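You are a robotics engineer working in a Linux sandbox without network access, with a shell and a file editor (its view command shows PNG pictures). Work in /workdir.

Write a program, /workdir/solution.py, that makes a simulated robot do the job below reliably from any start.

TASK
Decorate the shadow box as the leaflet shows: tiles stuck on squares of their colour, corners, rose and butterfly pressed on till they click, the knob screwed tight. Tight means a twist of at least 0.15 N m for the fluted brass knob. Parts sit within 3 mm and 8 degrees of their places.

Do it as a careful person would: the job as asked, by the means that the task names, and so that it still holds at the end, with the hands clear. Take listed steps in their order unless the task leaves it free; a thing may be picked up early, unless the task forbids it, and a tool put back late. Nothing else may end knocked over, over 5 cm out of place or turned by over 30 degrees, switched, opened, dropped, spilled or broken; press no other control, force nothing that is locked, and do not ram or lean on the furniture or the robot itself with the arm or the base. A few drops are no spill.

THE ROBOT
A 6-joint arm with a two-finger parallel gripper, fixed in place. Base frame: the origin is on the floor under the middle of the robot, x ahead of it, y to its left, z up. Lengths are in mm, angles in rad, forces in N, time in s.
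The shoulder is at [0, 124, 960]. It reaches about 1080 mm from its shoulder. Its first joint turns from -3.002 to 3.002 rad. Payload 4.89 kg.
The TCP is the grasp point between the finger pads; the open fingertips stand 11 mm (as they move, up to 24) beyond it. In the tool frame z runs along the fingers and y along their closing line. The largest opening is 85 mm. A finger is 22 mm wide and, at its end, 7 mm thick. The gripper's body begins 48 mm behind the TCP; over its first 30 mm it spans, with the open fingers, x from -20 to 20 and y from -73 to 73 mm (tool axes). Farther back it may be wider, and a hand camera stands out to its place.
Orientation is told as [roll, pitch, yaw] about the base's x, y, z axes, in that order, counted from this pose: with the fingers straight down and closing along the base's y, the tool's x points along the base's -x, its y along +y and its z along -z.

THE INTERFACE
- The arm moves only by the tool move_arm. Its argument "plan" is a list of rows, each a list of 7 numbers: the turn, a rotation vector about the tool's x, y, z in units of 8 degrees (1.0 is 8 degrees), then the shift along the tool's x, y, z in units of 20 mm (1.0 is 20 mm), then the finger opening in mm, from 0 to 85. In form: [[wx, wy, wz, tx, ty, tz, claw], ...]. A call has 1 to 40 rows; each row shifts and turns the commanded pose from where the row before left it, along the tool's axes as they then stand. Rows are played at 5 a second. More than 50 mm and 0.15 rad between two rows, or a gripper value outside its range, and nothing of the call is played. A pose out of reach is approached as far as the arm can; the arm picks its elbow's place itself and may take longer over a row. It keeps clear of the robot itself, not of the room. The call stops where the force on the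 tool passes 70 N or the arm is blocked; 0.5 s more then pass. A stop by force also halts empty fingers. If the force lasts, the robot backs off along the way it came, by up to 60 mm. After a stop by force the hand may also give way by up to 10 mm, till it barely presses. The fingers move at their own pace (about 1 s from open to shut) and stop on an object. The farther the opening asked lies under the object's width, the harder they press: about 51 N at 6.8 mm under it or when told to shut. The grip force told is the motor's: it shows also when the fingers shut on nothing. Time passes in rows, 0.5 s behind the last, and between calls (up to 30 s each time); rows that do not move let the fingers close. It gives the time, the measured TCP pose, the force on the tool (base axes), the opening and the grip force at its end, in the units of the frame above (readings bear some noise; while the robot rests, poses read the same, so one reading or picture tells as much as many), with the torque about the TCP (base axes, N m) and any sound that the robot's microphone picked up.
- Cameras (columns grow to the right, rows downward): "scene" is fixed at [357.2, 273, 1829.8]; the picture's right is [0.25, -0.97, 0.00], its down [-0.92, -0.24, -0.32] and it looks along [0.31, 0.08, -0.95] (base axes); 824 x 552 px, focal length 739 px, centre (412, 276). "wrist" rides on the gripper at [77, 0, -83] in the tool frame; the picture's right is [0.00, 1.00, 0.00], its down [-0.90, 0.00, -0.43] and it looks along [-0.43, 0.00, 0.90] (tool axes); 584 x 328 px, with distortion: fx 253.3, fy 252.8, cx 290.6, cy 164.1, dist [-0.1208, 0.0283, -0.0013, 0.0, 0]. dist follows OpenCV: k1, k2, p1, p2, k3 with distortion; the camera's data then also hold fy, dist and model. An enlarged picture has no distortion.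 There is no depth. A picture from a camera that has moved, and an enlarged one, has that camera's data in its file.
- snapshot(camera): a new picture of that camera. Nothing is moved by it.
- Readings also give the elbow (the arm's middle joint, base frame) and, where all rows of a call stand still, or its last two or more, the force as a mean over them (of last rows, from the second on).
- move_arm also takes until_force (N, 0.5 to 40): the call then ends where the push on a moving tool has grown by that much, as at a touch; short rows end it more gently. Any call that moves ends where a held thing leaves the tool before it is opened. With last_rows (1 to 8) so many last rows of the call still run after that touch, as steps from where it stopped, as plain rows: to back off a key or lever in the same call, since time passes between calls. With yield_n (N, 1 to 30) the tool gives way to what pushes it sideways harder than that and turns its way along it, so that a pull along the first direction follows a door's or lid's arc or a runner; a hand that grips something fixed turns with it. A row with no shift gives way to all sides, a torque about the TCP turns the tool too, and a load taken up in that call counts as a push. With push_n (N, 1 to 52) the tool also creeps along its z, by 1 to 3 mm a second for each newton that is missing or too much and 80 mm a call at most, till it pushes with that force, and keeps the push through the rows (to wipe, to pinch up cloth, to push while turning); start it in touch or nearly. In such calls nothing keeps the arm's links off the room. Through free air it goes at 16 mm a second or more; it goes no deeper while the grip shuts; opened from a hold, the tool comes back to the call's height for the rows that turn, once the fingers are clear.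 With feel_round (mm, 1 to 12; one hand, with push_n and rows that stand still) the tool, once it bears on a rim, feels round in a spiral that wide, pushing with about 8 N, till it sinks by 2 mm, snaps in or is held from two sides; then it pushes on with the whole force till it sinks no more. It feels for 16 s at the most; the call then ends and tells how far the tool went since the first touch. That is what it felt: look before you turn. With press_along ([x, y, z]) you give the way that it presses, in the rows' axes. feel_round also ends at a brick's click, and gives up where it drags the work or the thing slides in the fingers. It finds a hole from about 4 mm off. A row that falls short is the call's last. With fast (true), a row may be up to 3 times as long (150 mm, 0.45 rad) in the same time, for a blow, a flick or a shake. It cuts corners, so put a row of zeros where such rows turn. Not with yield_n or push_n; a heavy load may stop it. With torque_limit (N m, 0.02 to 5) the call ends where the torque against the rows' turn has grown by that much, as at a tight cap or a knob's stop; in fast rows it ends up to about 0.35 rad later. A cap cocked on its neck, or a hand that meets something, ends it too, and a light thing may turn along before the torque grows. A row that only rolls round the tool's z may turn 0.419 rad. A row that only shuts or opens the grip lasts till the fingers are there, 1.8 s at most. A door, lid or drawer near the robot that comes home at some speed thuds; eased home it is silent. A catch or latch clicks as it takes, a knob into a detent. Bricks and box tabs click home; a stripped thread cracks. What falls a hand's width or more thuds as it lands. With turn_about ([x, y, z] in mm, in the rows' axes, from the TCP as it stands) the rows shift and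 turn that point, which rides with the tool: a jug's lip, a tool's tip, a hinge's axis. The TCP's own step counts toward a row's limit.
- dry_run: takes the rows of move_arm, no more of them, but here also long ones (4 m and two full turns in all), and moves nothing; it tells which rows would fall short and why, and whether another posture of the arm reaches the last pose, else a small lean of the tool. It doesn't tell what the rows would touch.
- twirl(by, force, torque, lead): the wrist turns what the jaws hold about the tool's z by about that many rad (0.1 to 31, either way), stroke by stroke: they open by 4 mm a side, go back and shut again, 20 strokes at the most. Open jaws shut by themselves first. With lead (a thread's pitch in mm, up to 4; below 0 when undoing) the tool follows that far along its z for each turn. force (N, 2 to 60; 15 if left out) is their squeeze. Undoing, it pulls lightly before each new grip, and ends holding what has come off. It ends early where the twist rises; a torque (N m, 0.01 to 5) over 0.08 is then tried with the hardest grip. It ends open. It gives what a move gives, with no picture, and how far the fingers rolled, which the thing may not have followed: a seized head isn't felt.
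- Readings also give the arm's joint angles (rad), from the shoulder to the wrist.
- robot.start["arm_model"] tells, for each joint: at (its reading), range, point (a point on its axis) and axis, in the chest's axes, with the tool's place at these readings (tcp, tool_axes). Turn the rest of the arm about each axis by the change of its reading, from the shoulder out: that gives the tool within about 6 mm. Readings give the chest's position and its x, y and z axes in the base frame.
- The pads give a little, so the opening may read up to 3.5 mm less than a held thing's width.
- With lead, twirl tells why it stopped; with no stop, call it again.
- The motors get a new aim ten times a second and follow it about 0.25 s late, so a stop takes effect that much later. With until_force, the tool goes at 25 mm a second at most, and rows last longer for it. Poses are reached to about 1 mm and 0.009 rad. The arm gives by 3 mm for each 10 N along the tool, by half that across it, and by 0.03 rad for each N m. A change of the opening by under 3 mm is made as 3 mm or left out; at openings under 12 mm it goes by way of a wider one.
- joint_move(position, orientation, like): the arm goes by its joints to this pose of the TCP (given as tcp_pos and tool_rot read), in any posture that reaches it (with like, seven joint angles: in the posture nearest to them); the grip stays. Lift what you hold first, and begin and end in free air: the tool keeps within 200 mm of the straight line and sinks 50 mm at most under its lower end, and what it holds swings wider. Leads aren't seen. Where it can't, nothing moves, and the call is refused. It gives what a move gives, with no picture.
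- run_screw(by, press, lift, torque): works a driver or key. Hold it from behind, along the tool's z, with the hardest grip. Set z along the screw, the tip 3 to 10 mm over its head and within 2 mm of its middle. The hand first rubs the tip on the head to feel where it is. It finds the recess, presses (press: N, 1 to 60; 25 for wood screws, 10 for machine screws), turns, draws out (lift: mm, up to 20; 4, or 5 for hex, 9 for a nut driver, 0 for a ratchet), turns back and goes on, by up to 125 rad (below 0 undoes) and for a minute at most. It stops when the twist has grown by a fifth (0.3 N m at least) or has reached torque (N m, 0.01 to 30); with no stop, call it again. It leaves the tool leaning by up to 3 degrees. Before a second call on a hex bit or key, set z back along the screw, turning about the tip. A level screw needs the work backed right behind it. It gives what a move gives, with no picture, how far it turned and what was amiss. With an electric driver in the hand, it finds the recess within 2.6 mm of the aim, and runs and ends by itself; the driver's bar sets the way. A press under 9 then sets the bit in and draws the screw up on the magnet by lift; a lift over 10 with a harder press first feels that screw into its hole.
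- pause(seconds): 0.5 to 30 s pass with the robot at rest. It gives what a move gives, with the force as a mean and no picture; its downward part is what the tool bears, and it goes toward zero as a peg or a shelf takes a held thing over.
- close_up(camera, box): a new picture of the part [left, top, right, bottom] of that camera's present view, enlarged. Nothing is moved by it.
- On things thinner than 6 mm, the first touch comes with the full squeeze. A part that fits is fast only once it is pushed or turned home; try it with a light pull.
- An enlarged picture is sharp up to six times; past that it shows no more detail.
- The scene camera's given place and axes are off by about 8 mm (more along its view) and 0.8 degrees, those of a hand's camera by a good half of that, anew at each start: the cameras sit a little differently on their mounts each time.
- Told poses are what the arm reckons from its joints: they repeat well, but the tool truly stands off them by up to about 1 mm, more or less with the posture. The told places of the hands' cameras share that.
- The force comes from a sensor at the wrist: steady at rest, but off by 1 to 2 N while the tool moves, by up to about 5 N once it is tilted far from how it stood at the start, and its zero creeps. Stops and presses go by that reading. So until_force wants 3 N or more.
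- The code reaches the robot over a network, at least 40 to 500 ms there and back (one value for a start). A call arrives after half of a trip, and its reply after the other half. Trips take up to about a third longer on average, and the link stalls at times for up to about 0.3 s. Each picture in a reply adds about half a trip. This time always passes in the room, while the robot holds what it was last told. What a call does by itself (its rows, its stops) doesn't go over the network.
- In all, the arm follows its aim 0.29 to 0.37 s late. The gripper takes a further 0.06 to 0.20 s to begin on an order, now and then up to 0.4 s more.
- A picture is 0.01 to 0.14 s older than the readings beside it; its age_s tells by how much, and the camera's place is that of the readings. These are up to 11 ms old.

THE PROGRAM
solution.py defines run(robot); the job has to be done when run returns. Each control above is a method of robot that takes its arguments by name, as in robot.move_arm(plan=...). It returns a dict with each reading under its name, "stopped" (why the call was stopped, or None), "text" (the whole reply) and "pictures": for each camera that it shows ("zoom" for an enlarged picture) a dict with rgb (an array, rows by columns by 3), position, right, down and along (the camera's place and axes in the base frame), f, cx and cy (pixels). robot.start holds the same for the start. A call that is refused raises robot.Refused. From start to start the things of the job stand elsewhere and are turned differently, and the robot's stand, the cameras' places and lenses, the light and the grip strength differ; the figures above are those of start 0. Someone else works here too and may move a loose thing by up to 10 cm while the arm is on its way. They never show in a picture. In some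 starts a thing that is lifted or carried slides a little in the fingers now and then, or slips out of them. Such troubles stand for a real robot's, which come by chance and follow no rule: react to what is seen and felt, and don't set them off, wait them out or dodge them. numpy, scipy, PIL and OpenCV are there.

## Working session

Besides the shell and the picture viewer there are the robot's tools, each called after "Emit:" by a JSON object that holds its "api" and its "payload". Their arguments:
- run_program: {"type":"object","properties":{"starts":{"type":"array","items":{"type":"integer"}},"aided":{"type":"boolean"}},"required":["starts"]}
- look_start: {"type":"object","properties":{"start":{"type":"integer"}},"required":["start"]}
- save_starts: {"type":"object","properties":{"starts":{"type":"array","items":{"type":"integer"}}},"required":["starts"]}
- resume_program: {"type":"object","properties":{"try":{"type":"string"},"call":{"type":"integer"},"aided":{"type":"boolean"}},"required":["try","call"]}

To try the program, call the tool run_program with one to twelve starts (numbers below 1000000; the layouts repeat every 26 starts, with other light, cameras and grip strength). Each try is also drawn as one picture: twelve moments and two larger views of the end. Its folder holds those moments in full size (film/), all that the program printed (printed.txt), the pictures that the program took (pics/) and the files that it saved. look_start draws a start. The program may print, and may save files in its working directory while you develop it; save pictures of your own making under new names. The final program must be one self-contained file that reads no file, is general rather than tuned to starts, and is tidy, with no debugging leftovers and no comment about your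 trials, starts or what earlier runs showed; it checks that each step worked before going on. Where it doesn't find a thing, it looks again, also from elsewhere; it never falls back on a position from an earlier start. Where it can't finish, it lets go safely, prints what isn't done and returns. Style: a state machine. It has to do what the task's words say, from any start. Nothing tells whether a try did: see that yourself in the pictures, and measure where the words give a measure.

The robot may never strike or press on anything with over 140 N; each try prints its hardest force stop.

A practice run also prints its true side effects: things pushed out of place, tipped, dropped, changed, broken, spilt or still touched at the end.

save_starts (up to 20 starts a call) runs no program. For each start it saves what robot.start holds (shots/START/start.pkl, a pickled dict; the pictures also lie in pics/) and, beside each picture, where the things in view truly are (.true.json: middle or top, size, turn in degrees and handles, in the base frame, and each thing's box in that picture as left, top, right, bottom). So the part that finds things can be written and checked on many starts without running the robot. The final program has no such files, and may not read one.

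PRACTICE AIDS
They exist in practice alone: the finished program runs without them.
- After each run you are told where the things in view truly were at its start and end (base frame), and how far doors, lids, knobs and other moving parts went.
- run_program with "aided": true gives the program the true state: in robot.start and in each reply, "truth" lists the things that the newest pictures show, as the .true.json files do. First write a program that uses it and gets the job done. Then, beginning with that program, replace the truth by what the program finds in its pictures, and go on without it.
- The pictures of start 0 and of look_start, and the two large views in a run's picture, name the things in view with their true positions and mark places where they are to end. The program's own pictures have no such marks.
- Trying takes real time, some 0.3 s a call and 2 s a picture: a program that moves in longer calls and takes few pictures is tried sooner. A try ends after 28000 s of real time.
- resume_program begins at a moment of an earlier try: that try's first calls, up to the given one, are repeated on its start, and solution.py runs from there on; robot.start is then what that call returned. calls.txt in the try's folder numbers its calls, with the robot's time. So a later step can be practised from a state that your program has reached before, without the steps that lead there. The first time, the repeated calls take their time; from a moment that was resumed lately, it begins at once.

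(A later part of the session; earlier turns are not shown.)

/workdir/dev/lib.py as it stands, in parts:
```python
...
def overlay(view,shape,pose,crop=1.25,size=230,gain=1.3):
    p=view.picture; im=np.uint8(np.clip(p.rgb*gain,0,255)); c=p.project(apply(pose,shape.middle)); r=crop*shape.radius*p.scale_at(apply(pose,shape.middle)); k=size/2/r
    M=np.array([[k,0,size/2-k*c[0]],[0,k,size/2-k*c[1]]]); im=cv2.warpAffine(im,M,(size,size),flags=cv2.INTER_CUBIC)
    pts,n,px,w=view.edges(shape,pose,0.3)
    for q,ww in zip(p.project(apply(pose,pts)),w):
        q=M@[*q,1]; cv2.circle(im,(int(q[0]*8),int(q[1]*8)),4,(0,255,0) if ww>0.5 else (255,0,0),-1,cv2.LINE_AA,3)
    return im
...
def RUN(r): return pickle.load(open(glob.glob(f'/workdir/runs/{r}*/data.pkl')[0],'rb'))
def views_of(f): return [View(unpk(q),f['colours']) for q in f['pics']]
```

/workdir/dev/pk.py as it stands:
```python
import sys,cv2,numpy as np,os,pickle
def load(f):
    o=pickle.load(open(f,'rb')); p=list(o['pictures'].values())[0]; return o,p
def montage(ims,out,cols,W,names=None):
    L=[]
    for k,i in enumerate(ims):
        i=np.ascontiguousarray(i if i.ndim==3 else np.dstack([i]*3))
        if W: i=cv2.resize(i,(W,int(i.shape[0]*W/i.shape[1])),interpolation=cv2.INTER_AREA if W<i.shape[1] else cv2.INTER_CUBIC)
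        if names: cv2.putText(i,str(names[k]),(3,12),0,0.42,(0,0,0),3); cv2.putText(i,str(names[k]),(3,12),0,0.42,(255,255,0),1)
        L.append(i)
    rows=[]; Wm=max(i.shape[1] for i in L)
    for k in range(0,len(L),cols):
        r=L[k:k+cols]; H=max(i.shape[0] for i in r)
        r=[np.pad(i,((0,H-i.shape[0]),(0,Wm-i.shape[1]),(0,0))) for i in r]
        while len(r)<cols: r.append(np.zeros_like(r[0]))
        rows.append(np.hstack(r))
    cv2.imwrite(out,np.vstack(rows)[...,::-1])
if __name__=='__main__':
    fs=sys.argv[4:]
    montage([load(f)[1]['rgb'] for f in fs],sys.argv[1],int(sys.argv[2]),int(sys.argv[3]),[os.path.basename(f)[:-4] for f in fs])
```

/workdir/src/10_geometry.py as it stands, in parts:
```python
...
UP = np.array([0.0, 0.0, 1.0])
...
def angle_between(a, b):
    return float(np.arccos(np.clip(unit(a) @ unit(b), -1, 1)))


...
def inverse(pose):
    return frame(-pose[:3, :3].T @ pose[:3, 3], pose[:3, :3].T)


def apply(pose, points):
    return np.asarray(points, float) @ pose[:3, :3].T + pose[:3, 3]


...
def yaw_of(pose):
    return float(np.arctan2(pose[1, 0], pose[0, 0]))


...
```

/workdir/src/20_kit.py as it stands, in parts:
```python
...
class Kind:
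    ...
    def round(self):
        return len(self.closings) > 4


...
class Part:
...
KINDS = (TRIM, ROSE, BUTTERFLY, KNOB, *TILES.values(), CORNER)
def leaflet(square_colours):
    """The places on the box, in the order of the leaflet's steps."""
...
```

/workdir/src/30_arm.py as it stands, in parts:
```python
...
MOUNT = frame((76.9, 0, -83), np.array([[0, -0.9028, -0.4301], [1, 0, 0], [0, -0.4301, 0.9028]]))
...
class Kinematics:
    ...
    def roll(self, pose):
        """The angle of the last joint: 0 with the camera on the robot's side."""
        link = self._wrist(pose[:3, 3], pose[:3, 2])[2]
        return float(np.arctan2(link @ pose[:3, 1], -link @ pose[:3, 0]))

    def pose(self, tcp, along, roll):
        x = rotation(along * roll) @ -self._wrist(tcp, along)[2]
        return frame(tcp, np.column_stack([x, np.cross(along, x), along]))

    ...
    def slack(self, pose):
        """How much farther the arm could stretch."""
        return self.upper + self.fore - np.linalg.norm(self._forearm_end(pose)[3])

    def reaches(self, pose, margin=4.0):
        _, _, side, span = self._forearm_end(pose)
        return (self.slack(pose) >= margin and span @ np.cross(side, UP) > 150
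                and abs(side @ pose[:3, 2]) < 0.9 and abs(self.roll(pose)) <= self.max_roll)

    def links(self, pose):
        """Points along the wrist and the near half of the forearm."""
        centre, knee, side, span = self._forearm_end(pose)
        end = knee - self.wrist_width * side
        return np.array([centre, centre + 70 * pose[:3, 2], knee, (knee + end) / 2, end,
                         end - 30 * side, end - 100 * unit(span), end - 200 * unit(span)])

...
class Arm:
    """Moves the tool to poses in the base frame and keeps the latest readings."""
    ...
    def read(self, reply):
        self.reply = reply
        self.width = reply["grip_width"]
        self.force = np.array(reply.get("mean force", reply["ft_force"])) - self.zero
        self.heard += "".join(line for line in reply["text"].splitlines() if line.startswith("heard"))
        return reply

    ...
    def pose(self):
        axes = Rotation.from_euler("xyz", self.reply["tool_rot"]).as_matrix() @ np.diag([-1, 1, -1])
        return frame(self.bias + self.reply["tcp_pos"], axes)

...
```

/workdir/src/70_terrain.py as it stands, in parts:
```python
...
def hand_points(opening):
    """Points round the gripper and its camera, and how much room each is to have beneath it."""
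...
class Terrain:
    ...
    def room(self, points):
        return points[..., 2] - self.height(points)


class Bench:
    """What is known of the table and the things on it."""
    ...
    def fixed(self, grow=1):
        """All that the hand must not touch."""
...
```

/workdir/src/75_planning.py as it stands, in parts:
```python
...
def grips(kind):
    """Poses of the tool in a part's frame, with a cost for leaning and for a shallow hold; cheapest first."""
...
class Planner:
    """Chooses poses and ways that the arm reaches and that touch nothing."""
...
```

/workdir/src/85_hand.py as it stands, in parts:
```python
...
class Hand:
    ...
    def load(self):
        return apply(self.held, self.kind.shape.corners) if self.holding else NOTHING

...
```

```bash
cd /workdir; cat dev/lib.py dev/ov.py dev/sub.py; cat > dev/slips.py <<'E'
import sys; sys.path.insert(0,'/workdir/dev')
from lib import *
import glob,pickle
for r in sorted(glob.glob('/workdir/runs/%s*'%sys.argv[1])):
    d=pickle.load(open(r+'/data.pkl','rb')); F=d['fits']; out=[]; n=0
    for i,f in enumerate(F):
        if i and F[i-1]['shape'] in('BOX_TOP','PIN') and f['shape'] not in('BOX_TOP','PIN') and 'kind' not in f:
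            n+=1
            t=f['truth']; sh=globals()[f['shape']]
            if not t: out.append(f"{i}:{f['shape'][:4]} ? a{f['agree']:.2f}") if f['agree']<0.7 else None; continue
            tool=f['pics'][0]['told']@inverse(MOUNT)
            e=(np.array(t['centre'])-apply(f['guess'],sh.middle))@tool[:3,:3]
            if abs(e[2])>1.6 or abs(e[0])>2 or t['tilt']>2: out.append(f"{i}:{f['shape'][:4]} x{e[0]:.1f} z{e[2]:.1f} t{t['tilt']} a{f['agree']:.2f}")
    print(r[-12:],n,' | '.join(out))
E
python3 dev/slips.py 024
```

```text
import glob,sys,pickle,time,json
sys.path.insert(0,'/workdir/dev')
from pk import montage,load
for _f in sorted(glob.glob('/workdir/src/*.py')): exec(compile(open(_f).read(),_f,'exec'))
np.set_printoptions(precision=2,suppress=True,linewidth=170)
def D(s): return pickle.load(open(glob.glob(f'/workdir/runs/00[89]_start{s}/data.pkl')[0],'rb'))
def white_of(d):
    p=Picture(d['pics'].get('cal0_0') or d['pics']['cal0'],d['C']); pts=np.array([(a*sx,b*sy,0) for a,b in ((90,90),(95,118),(118,95)) for sx in(1,-1) for sy in (1,-1)])
    px=p.project(apply(d['B'],pts)); c=np.median(sample(blur(p.rgb,2),px[p.shows(px)][None])[0],0); return c/c[1]
def overlay(view,shape,pose,crop=1.25,size=230,gain=1.3):
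    p=view.picture; im=np.uint8(np.clip(p.rgb*gain,0,255)); c=p.project(apply(pose,shape.middle)); r=crop*shape.radius*p.scale_at(apply(pose,shape.middle)); k=size/2/r
    M=np.array([[k,0,size/2-k*c[0]],[0,k,size/2-k*c[1]]]); im=cv2.warpAffine(im,M,(size,size),flags=cv2.INTER_CUBIC)
    pts,n,px,w=view.edges(shape,pose,0.3)
    for q,ww in zip(p.project(apply(pose,pts)),w):
        q=M@[*q,1]; cv2.circle(im,(int(q[0]*8),int(q[1]*8)),4,(0,255,0) if ww>0.5 else (255,0,0),-1,cv2.LINE_AA,3)
    return im
def unpk(q):
    p=Picture.__new__(Picture); p.__dict__.update(q); p.rgb=np.float32(cv2.imdecode(q['rgb'],1)); p.hidden=np.unpackbits(q['hidden'])[:p.rgb[...,0].size].reshape(p.rgb.shape[:2]); return p
def RUN(r): return pickle.load(open(glob.glob(f'/workdir/runs/{r}*/data.pkl')[0],'rb'))
def views_of(f): return [View(unpk(q),f['colours']) for q in f['pics']]
exec(open('/workdir/dev/lib.py').read())
d=RUN(sys.argv[1]); size=int(sys.argv[2]); ims=[];names=[]
for i in map(int,sys.argv[3:]):
    f=d['fits'][i]
    for v in views_of(f):
        v.picture.rgb[v.picture.hidden>0]+=np.float32([0,0,40])
        ims.append(overlay(v,globals()[f['shape']],f['pose'],1.5,size,1.2)); names.append(f"{i} {f['agree']:.2f}")
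montage(ims,'tmp/a.png',1500//size,0,names)
def sub(f,*pairs):
    import glob
    f=glob.glob('/workdir/src/'+f+'*')[0] if f[0].isdigit() else f
    s=open(f).read()
    for a,b in zip(pairs[::2],pairs[1::2]):
        if isinstance(a,tuple):
            i=s.index(a[0]); j=s.index(a[1],i+1) if a[1] else len(s); s=s[:i]+b+s[j:]
        else:
            assert a in s,(f,a); s=s.replace(a,b)
    open(f,'w').write(s)
024_start130 17 3:TILE x-0.9 z2.6 t0 a0.88 | 18:TILE x-0.6 z3.7 t0 a0.85 | 28:TILE x-0.5 z1.7 t0 a1.00
024_start132 16 91:KNOB ? a0.70
024_start133 18 18:TILE x1.4 z1.6 t0 a1.00 | 23:TILE x0.9 z1.6 t0 a1.00 | 89:KNOB ? a0.70
024_start134 16 10:TILE x-1.9 z1.9 t0 a0.75 | 86:TRIM x0.1 z-1.6 t0 a0.98
024_start135 16 8:TILE x-0.8 z0.4 t3 a0.96 | 87:KNOB ? a0.64
024_start136 9 8:TILE x2.8 z-0.5 t0 a1.00 | 14:TILE x2.3 z0.4 t1 a1.00 | 29:TILE x2.3 z-1.0 t0 a1.00 | 39:TILE x1.4 z-0.5 t4 a1.00 | 44:TILE x0.6 z0.2 t3 a1.00
024_start137 9 47:TILE x-2.1 z-0.5 t1 a1.00
024_start138 19 88:KNOB ? a0.60
024_start139 16 85:KNOB ? a0.69
024_start140 18 8:TILE x-0.6 z1.6 t0 a1.00 | 39:TILE x-0.7 z2.3 t26 a0.87
024_start142 14 
024_start144 16 40:TILE x0.6 z2.2 t0 a0.81 | 45:TILE x-0.0 z-1.8 t1 a0.86 | 76:CORN x0.9 z-2.0 t0 a0.86 | 82:TRIM x0.9 z-2.0 t0 a0.95 | 87:KNOB ? a0.65
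```

```bash
cd /workdir; for r in runs/024*; do echo $r $(grep put_on $r/log.txt | sed 's/.*put_on \[\([^]]*\)\].*/\1/' | awk '{printf "%.1f ", $3}'); done; grep -h -i "left\|thud\|leaves\|drop" runs/024*/log.txt | cut -c1-250 | head; grep -n '!!' runs/024*/log.txt | cut -c15-150 | awk -F: '{k=$1; $1="";$2=""; print k $0}' | uniq -c | head -70
```

```text
runs/024_start130 3.3 1.7 0.1 3.3 -0.1 7.0 8.4 7.3
runs/024_start132 -0.0 0.2 0.1 0.6 0.1 0.8 0.4 0.7 1.5 0.5 2.0 1.9 1.4 1.0 6.4 8.3
runs/024_start133 0.5 0.1 0.5 0.8 0.7 0.4 0.9 0.7 -0.2 0.5 2.3 1.5 3.1 2.1 0.9 8.2 2.1 0.8
runs/024_start134 0.2 2.2 0.6 0.5 1.6 0.0 2.1 -0.1 0.0 0.2 1.9 2.4 1.7 1.8 0.1 8.1
runs/024_start135 0.9 1.0 0.4 0.4 0.7 0.9 0.7 0.4 -0.2 0.7 1.9 2.2 2.3 1.1 0.6 8.1
runs/024_start136 0.5 -0.2 -0.0 0.0 0.3 -1.3 0.1 0.8 0.1
runs/024_start137 1.0 0.6 0.8 0.9 0.4 0.1 0.6 0.5 0.4
runs/024_start138 0.2 -0.1 0.1 0.3 0.5 0.2 0.4 0.2 -0.1 0.4 0.3 1.8 2.0 1.7 2.0 0.2 8.0 0.4 1.7
runs/024_start139 0.4 0.0 0.5 0.2 0.4 -0.1 0.2 -0.2 0.0 0.0 2.7 2.6 0.6 1.3 -0.4 7.7
runs/024_start140 -0.5 0.8 0.6 0.5 0.3 -0.1 -0.4 4.2 0.9 0.5 1.2 1.7 2.0 1.8 0.7 8.3 1.7 0.2
runs/024_start142 0.6 0.8 0.1 0.6 0.4 0.3 0.6 0.6 0.1 -0.4 2.2 1.9 2.3 2.1
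runs/024_start144 0.1 0.2 0.2 1.0 0.2 0.5 0.6 2.7 -1.0 0.4 1.8 1.9 1.6 0.8 -0.2 8.1
   #533 move_arm {} z771.8 F [-0.16, -2.03, 4.23] M [0.16, -0.12, 0.08] w 20.0 stopped in row 1: the held thing left the tool; the commanded pose is now the measured one
      2 130/log.txt    !! check Setback('the pink tile does not sit in its place') w 70.0
      1 130/log.txt    !! check Setback('the pink tile does not sit in its place') w 70.7
      1 130/log.txt    !! check Setback('the teal tile does not sit in its place') w 70.7
      1 130/log.txt    !! press Setback('the teal tile stands too high') w 70.4
      1 130/log.txt    !! fasten Setback('the arm did not get there (it fell short)') w 22.1
      1 130/log.txt    !! recover Setback('the arm did not get there (it fell short)') w 22.1
      1 130/log.txt    !! fasten Setback('the arm did not get there (it fell short)') w 22.1
      1 130/log.txt    !! recover Setback('the arm did not get there (it fell short)') w 22.1
      1 130/log.txt    !! fasten Setback('the arm did not get there (it fell short)') w 22.1
      1 130/log.txt    !! recover Setback('the arm did not get there (it fell short)') w 22.1
      1 130/log.txt    !! fasten Setback('the arm did not get there (it fell short)') w 22.1
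      1 130/log.txt    !! recover Setback('the arm did not get there (it fell short)') w 22.1
      1 130/log.txt    !! fasten Setback('the arm did not get there (it fell short)') w 22.1
      1 130/log.txt    !! recover Setback('the arm did not get there (it fell short)') w 22.1
      1 130/log.txt    !! fasten Setback('the arm did not get there (it fell short)') w 22.1
      1 130/log.txt    !! recover Setback('the arm did not get there (it fell short)') w 22.1
      1 130/log.txt    !! fasten Setback('the arm did not get there (it fell short)') w 22.1
      1 130/log.txt    !! recover Setback('the arm did not get there (it fell short)') w 22.1
      1 130/log.txt    !! fasten Setback('the arm did not get there (it fell short)') w 22.1
      1 130/log.txt    !! recover Setback('the arm did not get there (it fell short)') w 22.1
      1 130/log.txt    !! fasten Setback('the arm did not get there (it fell short)') w 22.1
      1 130/log.txt    !! recover Setback('the arm did not get there (it fell short)') w 22.1
      1 132/log.txt    !! find_box Setback('the boards do not show') w 85.1
      1 132/log.txt    !! pick Setback('the fingers did not get the keyhole trim') w 20.3
      1 132/log.txt    !! press Setback('the knob stands too high') w 43.9
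      4 132/log.txt    !! pick Setback('no knob lies where one seemed to') w 85.1
      1 133/log.txt    !! pick Setback('the fingers did not get the keyhole trim') w 20.0
      1 134/log.txt    !! press Setback('the knob stands too high') w 43.5
      8 134/log.txt    !! pick Setback('no knob lies where one seemed to') w 85.3
      1 135/log.txt    !! press Setback('the knob stands too high') w 42.9
      4 136/log.txt    !! pick Setback('the fingers cannot get at the teal tile') w 84.8
      1 137/log.txt    !! pick Setback('the fingers cannot get at the pink tile') w 85.1
      1 137/log.txt    !! pick Setback('the fingers met something on the way to the pink tile') w 31.7
      1 137/log.txt    !! pick Setback('the fingers cannot get at the pink tile') w 85.1
      2 137/log.txt    !! pick Setback('the fingers cannot get at the pink tile') w 84.8
      1 138/log.txt    !! check Setback('the teal tile does not sit in its place') w 69.8
      1 139/log.txt    !! press Setback('the knob stands too high') w 43.9
      1 140/log.txt    !! pick Setback('the fingers cannot get at the pink tile') w 85.3
      1 140/log.txt    !! pick Setback('the fingers did not get the keyhole trim') w 17.7
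      1 142/log.txt    !! pick Setback('the fingers did not get the corner') w 5.7
      1 142/log.txt    !! pick Setback('the fingers did not get the keyhole trim') w 20.0
      3 142/log.txt    !! pick Setback('there is nowhere to look from') w 85.3
      1 144/log.txt    !! press Setback('the knob stands too high') w 43.9
      8 144/log.txt    !! pick Setback('no knob lies where one seemed to') w 84.8
```

```bash
cd /workdir; python3 dev/ov.py 024_start130 370 3 8 18 23; grep -n -A14 'fit\[38\]' runs/024_start140/log.txt | cut -c1-200
```

```text
120:   fit[38] #272 BOX_TOP agree 0.86 d(tool) [ 0.37 -0.11 -0.07] [0.  0.  0.2] | truth d [-0.42 -1.04  8.17] yaw -0.6 tilt 0
121-   fit[39] #273 TILE_SHAPE agree 0.87 d(tool) [-0.11  0.    0.02] [-0.  0.  0.] | truth d [-0.3  -1.11  2.15] yaw 91.4 tilt 26
122-  FASTEN #273 
123-   put_on [ 0.07 -1.06  4.16] F [-1.97 -2.    4.56]
124-  PRESS #285 
125-   bear 15.0 [-4.   -1.42 14.84] z 798.5
126-   press_on -0.48
127-   fit[40] #295 TILE_SHAPE agree 0.85 d(tool) [-0.51  1.14 -0.  ] [-0.   0.   0.6] | truth d [-1.74 -0.88 -0.28] yaw 89.8 tilt 0
128-PICK #295 pink tile
129-   locate[41] #299 pink tile agree 1.00 [652.1  -0.5 730.7] tilt 0.0 | truth d [ 0.14 -1.53  1.17] yaw 90.2 tilt 0
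130-   grasp lean 60 tooltilt 60 roll -2.6 slack 401 opening 31 [-14.64  -0.    25.59]
131-   fit[42] #301 TILE_TOP agree 1.00 d(tool) [-0.57  0.78 -0.99] [-0.1  0.   0. ] | truth d [-1.2  -1.18  1.17] yaw 0.1 tilt 0
132-   took w 22.1 [-15.31   0.    26.48]
133-  AIM #306 
134-  LAY_DOWN #306 
```

View /workdir/tmp/a.png

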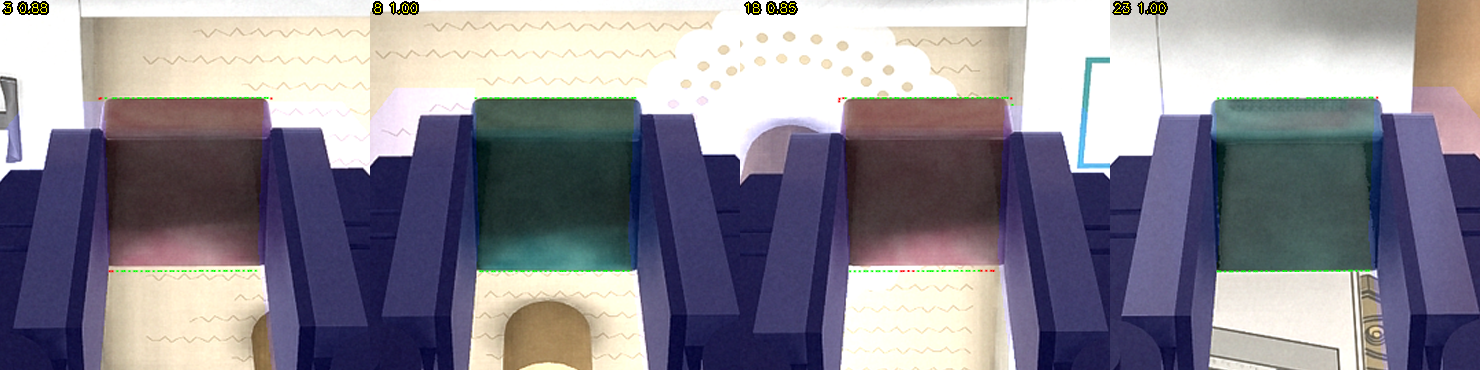

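```bash
cd /workdir; for s in 132 133 140 142; do echo == $s; grep -B5 -A9 'did not get the' runs/024_start$s/log.txt | grep -v "survey #" | cut -c1-210; done; ls runs/024_start142 runs/024_start142/film; ls runs/024_start142/pics | tail -12
```

```text
== 132
   fit[77] #560 CORNER_SHAPE agree 0.94 d(tool) [-0.06  0.2   0.  ] [-0.   0.  -0.9] | truth d [ 0.76  0.47 -1.14] yaw 0.1 tilt 0
PICK #560 keyhole trim
   locate[78] #564 keyhole trim agree 0.98 [758.  664.2 734.8] tilt 6.0 | truth d [ 1.3   0.22 -1.18] yaw -0.5 tilt 6
   grasp lean 20 tooltilt 14 roll 0.4 slack 12 opening 85 [ 7.22  0.   26.39]
   fit[79] #566 TRIM_SHAPE agree 0.97 d(tool) [ 0.83 -0.65 -0.3 ] [0.2 0.  0.6] | truth d [ 0.6  -0.62 -1.09] yaw -1.1 tilt 6
  !! pick Setback('the fingers did not get the keyhole trim') w 20.3
  RECOVER #570 
PICK #574 keyhole trim
   locate[80] #578 keyhole trim agree 0.95 [757.6 650.  734.9] tilt 4.8 | truth d [ 0.89 -0.09 -1.09] yaw -0.3 tilt 6
   grasp lean 40 tooltilt 35 roll 1.2 slack 6 opening 39 [10.23  0.   25.98]
   fit[81] #580 TRIM_SHAPE agree 0.86 d(tool) [ 0.26 -0.5  -0.22] [-0.1  0.  -0.1] | truth d [ 0.36 -0.38 -1.05] yaw -0.2 tilt 6
   took w 30.1 [10.81  0.   26.02]
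  LAY_DOWN #585 
PICK #589 keyhole trim
== 133
PICK #519 keyhole trim
   locate[76] #523 keyhole trim agree 0.97 [789.6 698.9 738.2] tilt 6.6 | truth d [ 0.96 -0.12  0.18] yaw -179.7 tilt 7
   grasp lean 30 tooltilt 25 roll 0.2 slack 10 opening 68 [ 9.07  0.   26.25]
   fit[77] #525 TRIM_SHAPE agree 0.96 d(tool) [ 0.73  0.86 -0.42] [-0.1  0.  -0.1] | truth d [-0.18  0.25  0.31] yaw 0.5 tilt 7
   #533 move_arm {} z771.8 F [-0.16, -2.03, 4.23] M [0.16, -0.12, 0.08] w 20.0 stopped in row 1: the held thing left the tool; the commanded pose is now the measured one
  !! pick Setback('the fingers did not get the keyhole trim') w 20.0
  RECOVER #533 
PICK #537 keyhole trim
   locate[78] #541 keyhole trim agree 0.83 [789.2 704.1 738.3] tilt 6.5 | truth d [0.5  0.02 0.29] yaw -0.1 tilt 6
   grasp lean 35 tooltilt 29 roll 0.6 slack 13 opening 39 [-10.     0.    39.93]
   fit[79] #543 TRIM_SHAPE agree 0.84 d(tool) [ 1.09  0.48 -0.77] [ 0.3 -0.   0.4] | truth d [-0.84  0.43  0.45] yaw -0.6 tilt 6
   took w 30.0 [-9.63  0.   39.56]
  LAY_DOWN #551 
PICK #555 keyhole trim
== 140
   fit[76] #519 CORNER_SHAPE agree 0.81 d(tool) [ 0.09 -1.54  0.  ] [-0.   0.   0.1] | truth d [-1.03  0.58 -0.28] yaw 1.3 tilt 0
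PICK #519 keyhole trim
   locate[77] #523 keyhole trim agree 0.67 [783.  716.9 734. ] tilt 3.8 | truth d [-0.79 -1.19 -1.05] yaw -0.2 tilt 4
   grasp lean 30 tooltilt 27 roll 0.1 slack 11 opening 68 [ 9.07  0.   26.25]
   fit[78] #525 TRIM_SHAPE agree 0.95 d(tool) [-0.34  1.68  0.19] [-0.1 -0.  -0.1] | truth d [-1.29  0.46 -0.99] yaw -0.1 tilt 4
  !! pick Setback('the fingers did not get the keyhole trim') w 17.7
  RECOVER #529 
PICK #533 keyhole trim
   locate[79] #537 keyhole trim agree 0.62 [786.9 712.4 734.2] tilt 3.7 | truth d [-0.87 -1.63 -0.82] yaw -179.9 tilt 4
   grasp lean 35 tooltilt 31 roll 0.6 slack 11 opening 39 [-10.    -0.    39.93]
   fit[80] #539 TRIM_SHAPE agree 0.83 d(tool) [ 0.41  0.99 -0.29] [0.2 0.  0.3] | truth d [-1.42 -0.67 -0.78] yaw -0.2 tilt 4
   took w 29.9 [-10.02   0.    40.09]
  LAY_DOWN #544 
PICK #548 keyhole trim
== 142
   fit[51] #386 TILE_SHAPE agree 0.79 d(tool) [ 0.27 -0.63 -0.  ] [ 0.   0.  -0.1] | truth d [1.41 0.23 0.6 ] yaw -180.0 tilt 0
PICK #386 corner
   locate[52] #390 corner agree 0.92 [612.4 833.8 731.6] tilt 0.0 | truth d [2.7  0.49 1.11] yaw 0.5 tilt 0
   grasp lean 25 tooltilt 25 roll 0.1 slack 19 opening 24 [10.12 -0.   29.22]
   fit[53] #392 CORNER_SHAPE agree 0.71 d(tool) [-0.54  0.69  0.25] [-0.2  0.  -0.3] | truth d [2.63 1.45 1.11] yaw 0.9 tilt 0
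  !! pick Setback('the fingers did not get the corner') w 5.7
  RECOVER #400 
PICK #404 corner
   locate[54] #408 corner agree 0.95 [640.6 887.4 731.9] tilt 0.0 | truth d [2.08 0.62 1.41] yaw -0.4 tilt 0
   grasp lean 45 tooltilt 45 roll 0.0 slack 9 opening 24 [13.37  0.   27.75]
   fit[55] #410 CORNER_SHAPE agree 0.61 d(tool) [-1.51  0.69  1.51] [0.5 0.  0.5] | truth d [3.11 2.54 1.41] yaw -1.2 tilt 0
   took w 14.9 [13.86  0.   27.9 ]
  AIM #415 
  LAY_DOWN #415 
--
   fit[81] #583 CORNER_SHAPE agree 0.80 d(tool) [-0.35 -1.23 -0.  ] [ 0.  -0.   0.9] | truth d [ 1.4 -1.2 -0.4] yaw -0.1 tilt 0
PICK #583 keyhole trim
   locate[82] #587 keyhole trim agree 0.88 [784.1 744.  731.5] tilt 0.0 | truth d [2.08 1.03 0.52] yaw 0.1 tilt 0
   grasp lean 50 tooltilt 50 roll -2.8 slack 6 opening 85 [-18.97   0.    16.15]
   fit[83] #590 TRIM_SHAPE agree 1.00 d(tool) [-0.32 -0.4  -0.39] [-0.1 -0.   0.1] | truth d [1.51 1.32 0.52] yaw -0.0 tilt 0
  !! pick Setback('the fingers did not get the keyhole trim') w 20.0
  RECOVER #596 
PICK #600 keyhole trim
  !! pick Setback('there is nowhere to look from') w 85.3
  RECOVER #600 
PICK #604 keyhole trim
  !! pick Setback('there is nowhere to look from') w 85.3
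  RECOVER #604 
runs/024_start142:
calls.txt
data.pkl
film
film.png
log.txt
pics
printed.txt
solution.py

runs/024_start142/film:
00_0s.png
01_41s.png
02_96s.png
03_156s.png
04_242s.png
05_377s.png
06_519s.png
07_676s.png
08_835s.png
09_1028s.png
10_1269s.png
11_1531s.png
723_zoom.json
723_zoom.png
725_zoom.json
725_zoom.png
730_zoom.json
730_zoom.png
731_zoom.json
731_zoom.png
732_zoom.json
732_zoom.png
733_zoom.json
733_zoom.png
```

```bash
cd /workdir; grep -h "grasp lean" -B1 runs/024*/log.txt | grep -A1 "keyhole" | grep -v '^--' | cut -c1-110 | paste - - | cut -c1-220; sed -n '526,534p' runs/024_start133/calls.txt | cut -c1-260; ls runs/024_start133/pics | grep -E '^(52[0-9]|53[0-9]|54[0-3]).*png'; ls runs/024_start142/pics | grep -E '^(58[5-9]|59[0-9]|600).*png'
```

```text
   locate[78] #564 keyhole trim agree 0.98 [758.  664.2 734.8] tilt 6.0 | truth d [ 1.3   0.22 -1.18] yaw -0.5	   grasp lean 20 tooltilt 14 roll 0.4 slack 12 opening 85 [ 7.22  0.   26.39]
   locate[80] #578 keyhole trim agree 0.95 [757.6 650.  734.9] tilt 4.8 | truth d [ 0.89 -0.09 -1.09] yaw -0.3	   grasp lean 40 tooltilt 35 roll 1.2 slack 6 opening 39 [10.23  0.   25.98]
   locate[82] #593 keyhole trim agree 0.86 [569.5  89.7 738.6] tilt 0.0 | truth d [ 1.45 -0.27 -1.43] yaw -0.4	   grasp lean 0 tooltilt 0 roll 0.4 slack 415 opening 39 [ 0.    0.   24.93]
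   locate[76] #523 keyhole trim agree 0.97 [789.6 698.9 738.2] tilt 6.6 | truth d [ 0.96 -0.12  0.18] yaw -179	   grasp lean 30 tooltilt 25 roll 0.2 slack 10 opening 68 [ 9.07  0.   26.25]
   locate[78] #541 keyhole trim agree 0.83 [789.2 704.1 738.3] tilt 6.5 | truth d [0.5  0.02 0.29] yaw -0.1 ti	   grasp lean 35 tooltilt 29 roll 0.6 slack 13 opening 39 [-10.     0.    39.93]
   locate[80] #559 keyhole trim agree 0.98 [617.  654.3 739.3] tilt 0.0 | truth d [1.03 0.26 0.29] yaw -0.5 ti	   grasp lean 0 tooltilt 0 roll 0.7 slack 67 opening 39 [ 0.    0.   24.93]
   locate[80] #539 keyhole trim agree 0.93 [ 879.  -301.1  735.7] tilt 11.5 | truth d [-0.54  0.54 -2.33] yaw 	   grasp lean 5 tooltilt 10 roll -0.9 slack 18 opening 39 [ 1.73  0.   25.75]
   locate[82] #555 keyhole trim agree 0.98 [ 738.4 -185.6  737.2] tilt 0.0 | truth d [-0.62  0.37 -1.79] yaw -	   grasp lean 0 tooltilt 0 roll -0.8 slack 225 opening 39 [ 0.    0.   24.93]
   locate[76] #533 keyhole trim agree 0.95 [780.5 647.5 737.7] tilt 7.1 | truth d [-1.09  0.57 -1.32] yaw -179	   grasp lean 20 tooltilt 13 roll 0.7 slack 7 opening 39 [-15.33   0.    34.6 ]
   locate[78] #548 keyhole trim agree 0.78 [613.4  91.9 738.6] tilt 0.0 | truth d [-0.63  0.89 -1.42] yaw -0.2	   grasp lean 0 tooltilt 0 roll -0.0 slack 370 opening 39 [ 0.    0.   24.93]
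   locate[79] #550 keyhole trim agree 0.93 [348.7 817.6 737.8] tilt 0.0 | truth d [-0.32  0.64 -1.23] yaw -0.1	   grasp lean 0 tooltilt 0 roll 1.0 slack 59 opening 39 [ 0.    0.   24.93]
   locate[74] #514 keyhole trim agree 0.63 [722.1 754.3 734.6] tilt 4.4 | truth d [-0.64  1.28 -1.44] yaw 0.2 	   grasp lean 30 tooltilt 26 roll 0.7 slack 7 opening 39 [-11.72   0.    38.25]
   locate[76] #531 keyhole trim agree 0.93 [513.  755.5 737.7] tilt 0.0 | truth d [ 0.04  1.45 -1.26] yaw -0.2	   grasp lean 0 tooltilt 0 roll 0.8 slack 45 opening 39 [ 0.    0.   24.93]
   locate[77] #523 keyhole trim agree 0.67 [783.  716.9 734. ] tilt 3.8 | truth d [-0.79 -1.19 -1.05] yaw -0.2	   grasp lean 30 tooltilt 27 roll 0.1 slack 11 opening 68 [ 9.07  0.   26.25]
   locate[79] #537 keyhole trim agree 0.62 [786.9 712.4 734.2] tilt 3.7 | truth d [-0.87 -1.63 -0.82] yaw -179	   grasp lean 35 tooltilt 31 roll 0.6 slack 11 opening 39 [-10.    -0.    39.93]
   locate[81] #552 keyhole trim agree 0.96 [562.  698.2 738.7] tilt 0.0 | truth d [-0.03 -0.79 -0.31] yaw 179.	   grasp lean 0 tooltilt 0 roll 0.7 slack 66 opening 39 [ 0.    0.   24.93]
   locate[82] #587 keyhole trim agree 0.88 [784.1 744.  731.5] tilt 0.0 | truth d [2.08 1.03 0.52] yaw 0.1 til	   grasp lean 50 tooltilt 50 roll -2.8 slack 6 opening 85 [-18.97   0.    16.15]
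   locate[78] #543 keyhole trim agree 0.82 [606.  727.8 736.7] tilt 0.0 | truth d [ 0.04  1.76 -2.27] yaw 0.3 	   grasp lean 0 tooltilt 0 roll 1.1 slack 16 opening 39 [ 0.    0.   24.93]
526 1108.6 s move_arm
527 1110.4 s move_arm
528 1112.2 s move_arm
529 1114.1 s move_arm
530 1116.0 s move_arm
531 1118.8 s move_arm
532 1120.4 s move_arm
533 1122.3 s move_arm
534 1124.4 s move_arm
537_zoom.png
539_zoom.png
541_zoom.png
```

```bash
cd /workdir; cat > dev/ov2.py <<'E'
exec(open('/workdir/dev/lib.py').read())
size=int(sys.argv[1]); crop=float(sys.argv[2]); ims=[];names=[]
for a in sys.argv[3:]:
    r,idx=a.split(':'); d=RUN(r)
    for i in map(int,idx.split(',')):
        f=d['fits'][i]; v=views_of(f)[0]
        ims.append(overlay(v,globals()[f['shape']],f['pose'],crop,size,1.2)); names.append(f"{r[-3:]} {i} {f['agree']:.2f}")
montage(ims,'tmp/a.png',1500//size,0,names)
E
python3 dev/ov2.py 370 1.5 024_start132:78,79,80 024_start133:76,77,78 024_start142:82,83; python3 - <<'E'
exec(open('/workdir/dev/lib.py').read())
for r,ii in (('024_start132',(78,80)),('024_start133',(76,78)),('024_start140',(77,79)),('024_start142',(82,))):
    d=RUN(r)
    for i in ii:
        f=d['fits'][i]; L=inverse(d['desk'])@f['pose']; print(r,L[:3,3],np.degrees(yaw_of(L)).round(),f['truth']['yaw'], 'outward',np.degrees(np.arctan2(f['pose'][1,3]-124,f['pose'][0,3])).round())
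d=RUN('024_start142'); print(len(d['heaps']),[ (apply(inverse(d['desk']),h).min(0).round(),apply(inverse(d['desk']),h).max(0).round()) for h in d['heaps']][:8])
E
grep -n "survey #600" runs/024_start142/log.txt | cut -c1-300
```

```text
024_start132 [167.96 313.78   5.48] 143.0 144.0 outward 35.0
024_start132 [167.61 299.59   5.57] 153.0 153.0 outward 35.0
024_start133 [149.46 349.14   7.74] -13.0 167.0 outward 36.0
024_start133 [149.02 354.31   7.85] -177.0 -177.0 outward 36.0
024_start140 [197.54 318.29   3.74] 168.0 170.0 outward 37.0
024_start140 [201.36 313.71   3.97] 2.0 -177.0 outward 37.0
024_start142 [193.05 343.98   1.42] 141.0 141.0 outward 38.0
18 [(array([101., 453.,  69.]), array([215., 576.,  69.])), (array([ 97., 405.,  69.]), array([328., 537.,  69.])), (array([ 96., 407.,  69.]), array([351., 602.,  69.])), (array([ 97., 401.,  69.]), array([337., 623.,  69.])), (array([ 99., 404.,  69.]), array([318., 533.,  69.])), (array([100., 406.,  69.]), array([319., 535.,  69.])), (array([ 99., 404.,  69.]), array([318., 533.,  69.])), (array([ 97., 405.,  69.]), array([328., 537.,  69.]))]
245:   survey #600 rose(55,234)0.89 keyh(192,347)0.87 knob(-53,431)0.84 butt(-1,328)0.84 knob(99,449)0.55 corn(370,239)0.44
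```

View /workdir/tmp/a.png

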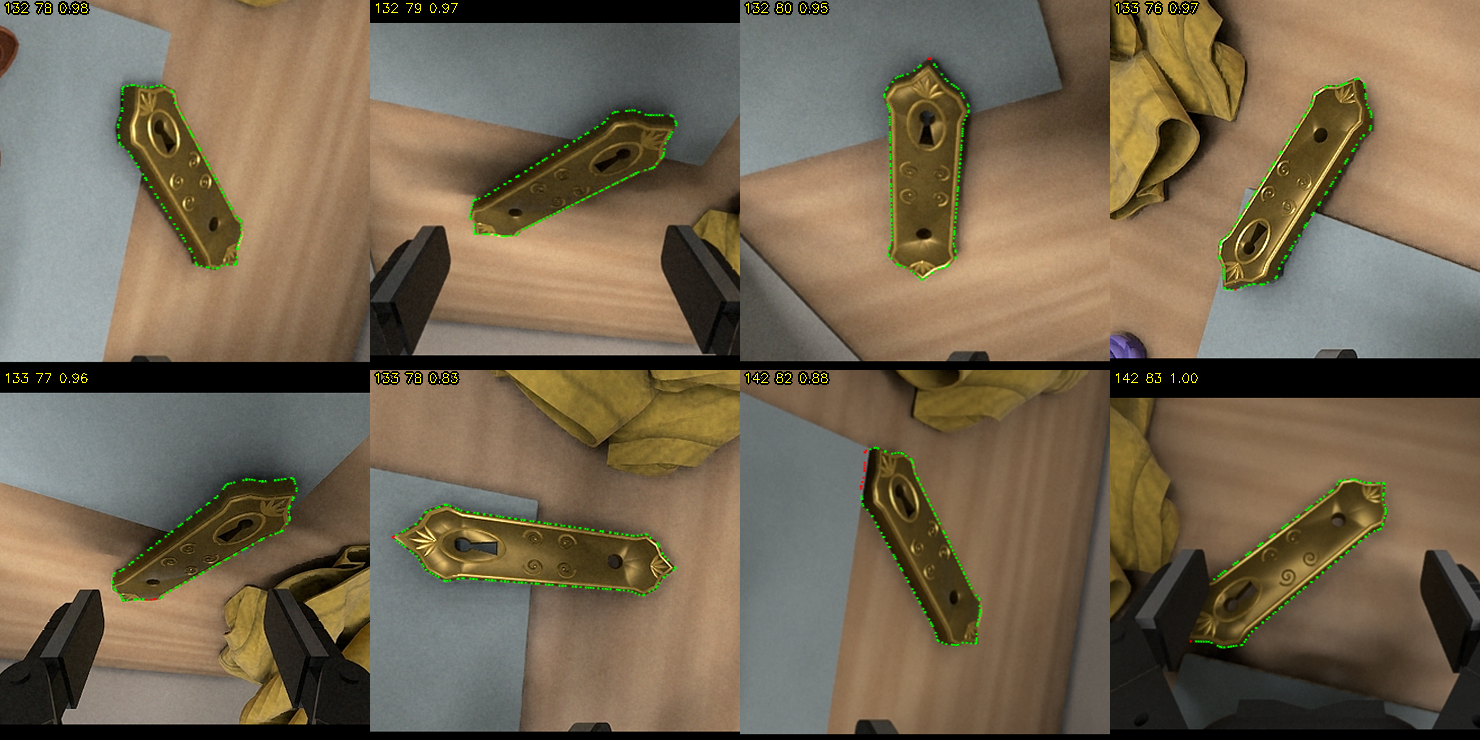

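```bash
cd /workdir; for s in 136 137 140; do echo == $s; grep -B3 'cannot get at\|met something' runs/024_start$s/log.txt | grep -v "survey #\|RECOVER\|PICK\|^--" | cut -c1-170; done; cat >> dev/lib.py <<'E'
def setup(r,at=None):
    d=RUN(r); n=max(k for k in d['snaps'] if at is None or k<=at); s=pickle.loads(d['snaps'][n])
    class R: start=d['start']
    arm=Arm(R); arm.read(s['reply']); arm.__dict__.update(s['arm']); b=Bench(s['desk'],s['box']); b.heaps=s['heaps']; b.places=leaflet(s['colours'])
    for p,x in zip(b.places,s['done']): p.done=x
    b.loose=[Part([k for k in KINDS if k.name==n][0],p,sc) for n,p,sc in s['loose']]
    return d,arm,b,Planner(arm,b)
E
```

```text
== 136
   fit[9] #95 TILE_SHAPE agree 0.78 d(tool) [ 0.25  0.68 -0.  ] [0.  0.  0.3] | truth d [1.49 0.64 0.21] yaw 89.5 tilt 0
   locate[10] #99 teal tile agree 0.99 [848.9  93.9 729.9] tilt 0.0 | truth d [1.91 0.94 0.35] yaw -90.1 tilt 0
  !! pick Setback('the fingers cannot get at the teal tile') w 84.8
   fit[45] #336 TILE_SHAPE agree 0.81 d(tool) [ 0.22 -0.48 -0.  ] [-0.  -0.  -0.3] | truth d [1.68 0.79 0.21] yaw -89.9 tilt 0
   locate[46] #340 teal tile agree 0.99 [848.9  93.2 730.2] tilt 0.0 | truth d [1.92 0.23 0.65] yaw -90.0 tilt 0
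  !! pick Setback('the fingers cannot get at the teal tile') w 84.8
   locate[47] #348 teal tile agree 0.83 [848.9  93.8 729.8] tilt 0.0 | truth d [1.86 0.85 0.27] yaw -90.0 tilt 0
  !! pick Setback('the fingers cannot get at the teal tile') w 84.8
   locate[48] #356 teal tile agree 0.99 [848.9  93.2 729.7] tilt 0.0 | truth d [1.86 0.17 0.21] yaw -90.4 tilt 0
  !! pick Setback('the fingers cannot get at the teal tile') w 84.8
== 137
   fit[19] #161 TILE_SHAPE agree 0.73 d(tool) [-0.58 -0.45 -0.  ] [-0.  0. -1.] | truth d [-0.07 -1.01 -0.06] yaw -179.5 tilt 0
   locate[20] #165 pink tile agree 0.98 [ 499.1 -623.5  730. ] tilt 0.0 | truth d [ 0.13 -0.48  0.54] yaw 89.4 tilt 0
  !! pick Setback('the fingers cannot get at the pink tile') w 85.1
   locate[21] #173 pink tile agree 1.00 [ 318.1 -662.7  730. ] tilt 0.0 | truth d [ 0.14 -0.75  0.55] yaw 89.8 tilt 0
   grasp lean 5 tooltilt 5 roll 1.2 slack 222 opening 31 [ 1.82  0.   26.41]
   fit[22] #175 TILE_TOP agree 0.97 d(tool) [-0.33  0.2   0.03] [0.  0.  0.2] | truth d [-0.01 -1.1   0.55] yaw -0.4 tilt 0
  !! pick Setback('the fingers met something on the way to the pink tile') w 31.7
   fit[32] #252 TILE_SHAPE agree 0.75 d(tool) [0.2  0.32 0.  ] [-0.   0.   0.7] | truth d [-0.15 -0.51 -0.06] yaw -0.2 tilt 0
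   locate[33] #256 pink tile agree 1.00 [ 498.6 -623.7  730.1] tilt 0.0 | truth d [-0.37 -0.74  0.62] yaw 89.4 tilt 0
  !! pick Setback('the fingers cannot get at the pink tile') w 85.1
   fit[48] #361 TILE_SHAPE agree 0.78 d(tool) [ 1.77 -0.63 -0.  ] [ 0.   0.  -0.1] | truth d [-0.28 -0.94 -1.06] yaw -89.3 tilt 0
   locate[49] #365 pink tile agree 0.99 [ 499.1 -623.2  730. ] tilt 0.0 | truth d [ 0.09 -0.24  0.53] yaw 89.5 tilt 0
  !! pick Setback('the fingers cannot get at the pink tile') w 84.8
   locate[50] #373 pink tile agree 0.96 [ 499.  -623.6  730.2] tilt 0.0 | truth d [-0.05 -0.57  0.68] yaw 89.5 tilt 0
  !! pick Setback('the fingers cannot get at the pink tile') w 84.8
== 140
   fit[24] #190 TILE_SHAPE agree 0.99 d(tool) [-0.62 -0.18  0.  ] [-0.  -0.  -0.5] | truth d [-0.52  0.12  0.72] yaw -90.1 tilt 0
   locate[25] #194 pink tile agree 1.00 [652.    0.  730.6] tilt 0.0 | truth d [ 0.04 -0.96  1.06] yaw 90.3 tilt 0
  !! pick Setback('the fingers cannot get at the pink tile') w 85.3
```

```bash
cd /workdir; python3 dev/ov2.py 300 3.5 024_start136:46 024_start137:49,21,22 024_start140:25; python3 - <<'E'
exec(open('/workdir/dev/lib.py').read())
for r,ii in (('024_start136',(46,)),('024_start137',(49,21)),('024_start140',(25,))):
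    d=RUN(r)
    for i in ii:
        f=d['fits'][i]; L=inverse(d['desk'])@f['pose']; B=inverse(d['box'])@f['pose']; print(r,L[:3,3],np.degrees(yaw_of(L)).round(),'box',B[:3,3],np.degrees(yaw_of(B)).round())
a=cv2.imread('tmp/a.png'); ims=[cv2.resize(cv2.imread(glob.glob(f'runs/024_start{s}/film/00*')[0]),(500,335),interpolation=cv2.INTER_AREA) for s in (136,137,140)]
cv2.imwrite('tmp/a.png',np.vstack([a,np.hstack(ims)]))
E
```

```text
024_start136 [ 157.34 -257.3     0.44] 81.0 box [262.19 176.33 -35.56] 171.0
024_start137 [ 156.54 -246.65    0.6 ] 77.0 box [251.72 204.51 -35.4 ] 172.0
024_start137 [  47.55 -396.4     0.61] 76.0 box [410.13 108.53 -35.39] 171.0
024_start140 [  49.18 -395.14    0.35] 40.0 box [-411.47  -17.94  -35.65] -60.0
```

View /workdir/tmp/a.png

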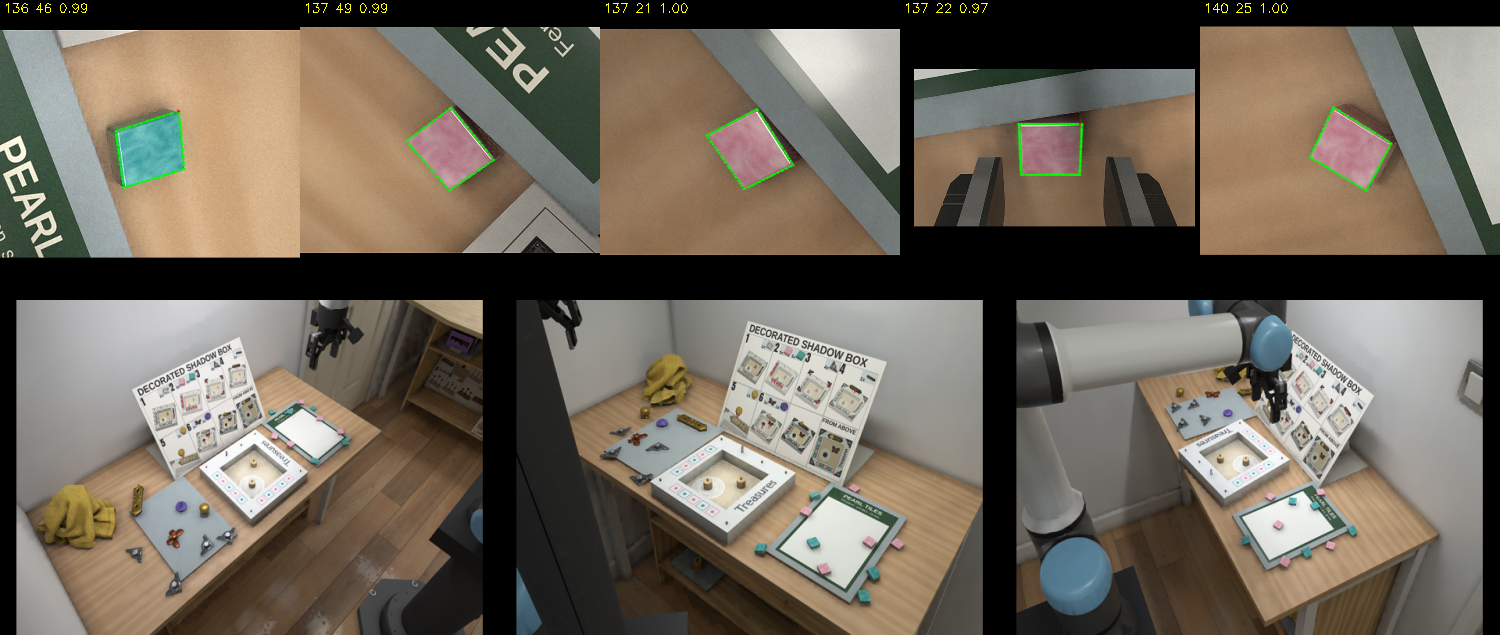

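```bash
cd /workdir; cat > dev/t9.py <<'E'
exec(open('/workdir/dev/lib.py').read())
r,i=sys.argv[1],int(sys.argv[2]); d,arm,b,P=setup(r); f=d['fits'][i]; kind=[k for k in KINDS if k.name==f['kind']][0]; pose=f['pose']; T=b.fixed(); K=arm.kinematics
for cost,g,_ in sorted(grips(kind),key=lambda g:(round(np.arctan2(g[1][1,1],g[1][0,1]),1),g[0])):
    tool=pose@g; lean=np.degrees(angle_between(g[:3,2],-UP))
    if round(lean)%15 or abs(cost-10*np.radians(lean))>0.01 or tool[:3,2]@b.desk[:3,0]<-0.1: continue
    pts,w=hand_points(kind.width+9); rm=T.room(apply(tool,pts))-w
    print('lean %2.0f z'%lean,tool[:3,2]@b.desk[:3,:3],'roll %.1f'%K.roll(tool),'slack %.0f'%K.slack(tool),K.reaches(tool),'hand %.1f'%rm.min(),pts[rm.argmin()],'links %.0f'%T.room(K.links(tool)[:,None]+P.link).min())
E
python3 dev/t9.py 024_start136 46 | head -30
```

```text
lean  0 z [ 0.  0. -1.] roll 1.7 slack 133 True hand -22.8 [ 82.   19.8 -73.2] links 146
lean 15 z [-0.04 -0.26 -0.97] roll 1.8 slack 113 True hand -122.8 [ 40.  72. -80.] links 19
lean 15 z [ 0.04  0.26 -0.97] roll 1.6 slack 148 True hand -6.0 [-11.   -19.5   23.55] links 142
lean 30 z [-0.08 -0.49 -0.87] roll 1.9 slack 89 True hand -150.8 [ 40.  72. -80.] links -14
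lean 30 z [ 0.08  0.49 -0.87] roll 1.5 slack 159 True hand -6.1 [-11.   -19.5   23.55] links 125
lean 45 z [ 0.11  0.7  -0.71] roll 1.4 slack 162 True hand -6.2 [-11.   -19.5   23.55] links 96
lean 60 z [ 0.14  0.85 -0.5 ] roll 1.2 slack 157 True hand -6.3 [-11.   -19.5   23.55] links 58
lean  0 z [ 0.  0. -1.] roll 0.1 slack 133 True hand -53.2 [-40.  72. -80.] links 146
lean 15 z [ 0.26 -0.04 -0.97] roll 0.1 slack 193 True hand -37.6 [-16.    43.5  -12.45] links 134
lean 30 z [ 0.49 -0.08 -0.87] roll 0.1 slack 242 True hand -18.7 [-16.    43.5  -12.45] links 117
lean 45 z [ 0.7  -0.11 -0.71] roll 0.1 slack 271 True hand -6.5 [101.8   0.  -73.2] links 68
lean 60 z [ 0.85 -0.14 -0.5 ] roll 0.1 slack 273 True hand -41.0 [101.8   0.  -73.2] links -2
lean  0 z [ 0.  0. -1.] roll -1.5 slack 133 True hand -6.0 [-11.    19.5   23.55] links 146
lean 15 z [ 0.04  0.26 -0.97] roll -1.5 slack 148 True hand -6.0 [11.   19.5  23.55] links 142
lean 15 z [-0.04 -0.26 -0.97] roll -1.4 slack 113 True hand -122.8 [-40. -72. -80.] links 19
lean 30 z [ 0.08  0.49 -0.87] roll -1.6 slack 159 True hand -6.1 [11.   19.5  23.55] links 125
lean 30 z [-0.08 -0.49 -0.87] roll -1.3 slack 89 True hand -150.8 [-40. -72. -80.] links -14
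lean 45 z [ 0.11  0.7  -0.71] roll -1.8 slack 162 True hand -6.2 [11.   19.5  23.55] links 96
lean 60 z [ 0.14  0.85 -0.5 ] roll -1.9 slack 157 True hand -33.0 [101.8   0.  -73.2] links 58
lean  0 z [ 0.  0. -1.] roll -3.0 slack 133 False hand -53.2 [ 40. -72. -80.] links 146
lean 15 z [ 0.26 -0.04 -0.97] roll -3.0 slack 193 False hand -37.6 [ 16.   -43.5  -12.45] links 134
lean 30 z [ 0.49 -0.08 -0.87] roll -3.0 slack 242 False hand -18.7 [ 16.   -43.5  -12.45] links 117
lean 45 z [ 0.7  -0.11 -0.71] roll -3.0 slack 271 False hand -3.0 [ 16.   -43.5  -12.45] links 68
lean 60 z [ 0.85 -0.14 -0.5 ] roll -3.1 slack 273 False hand -1.6 [ -71.8    0.  -100.2] links -2
```

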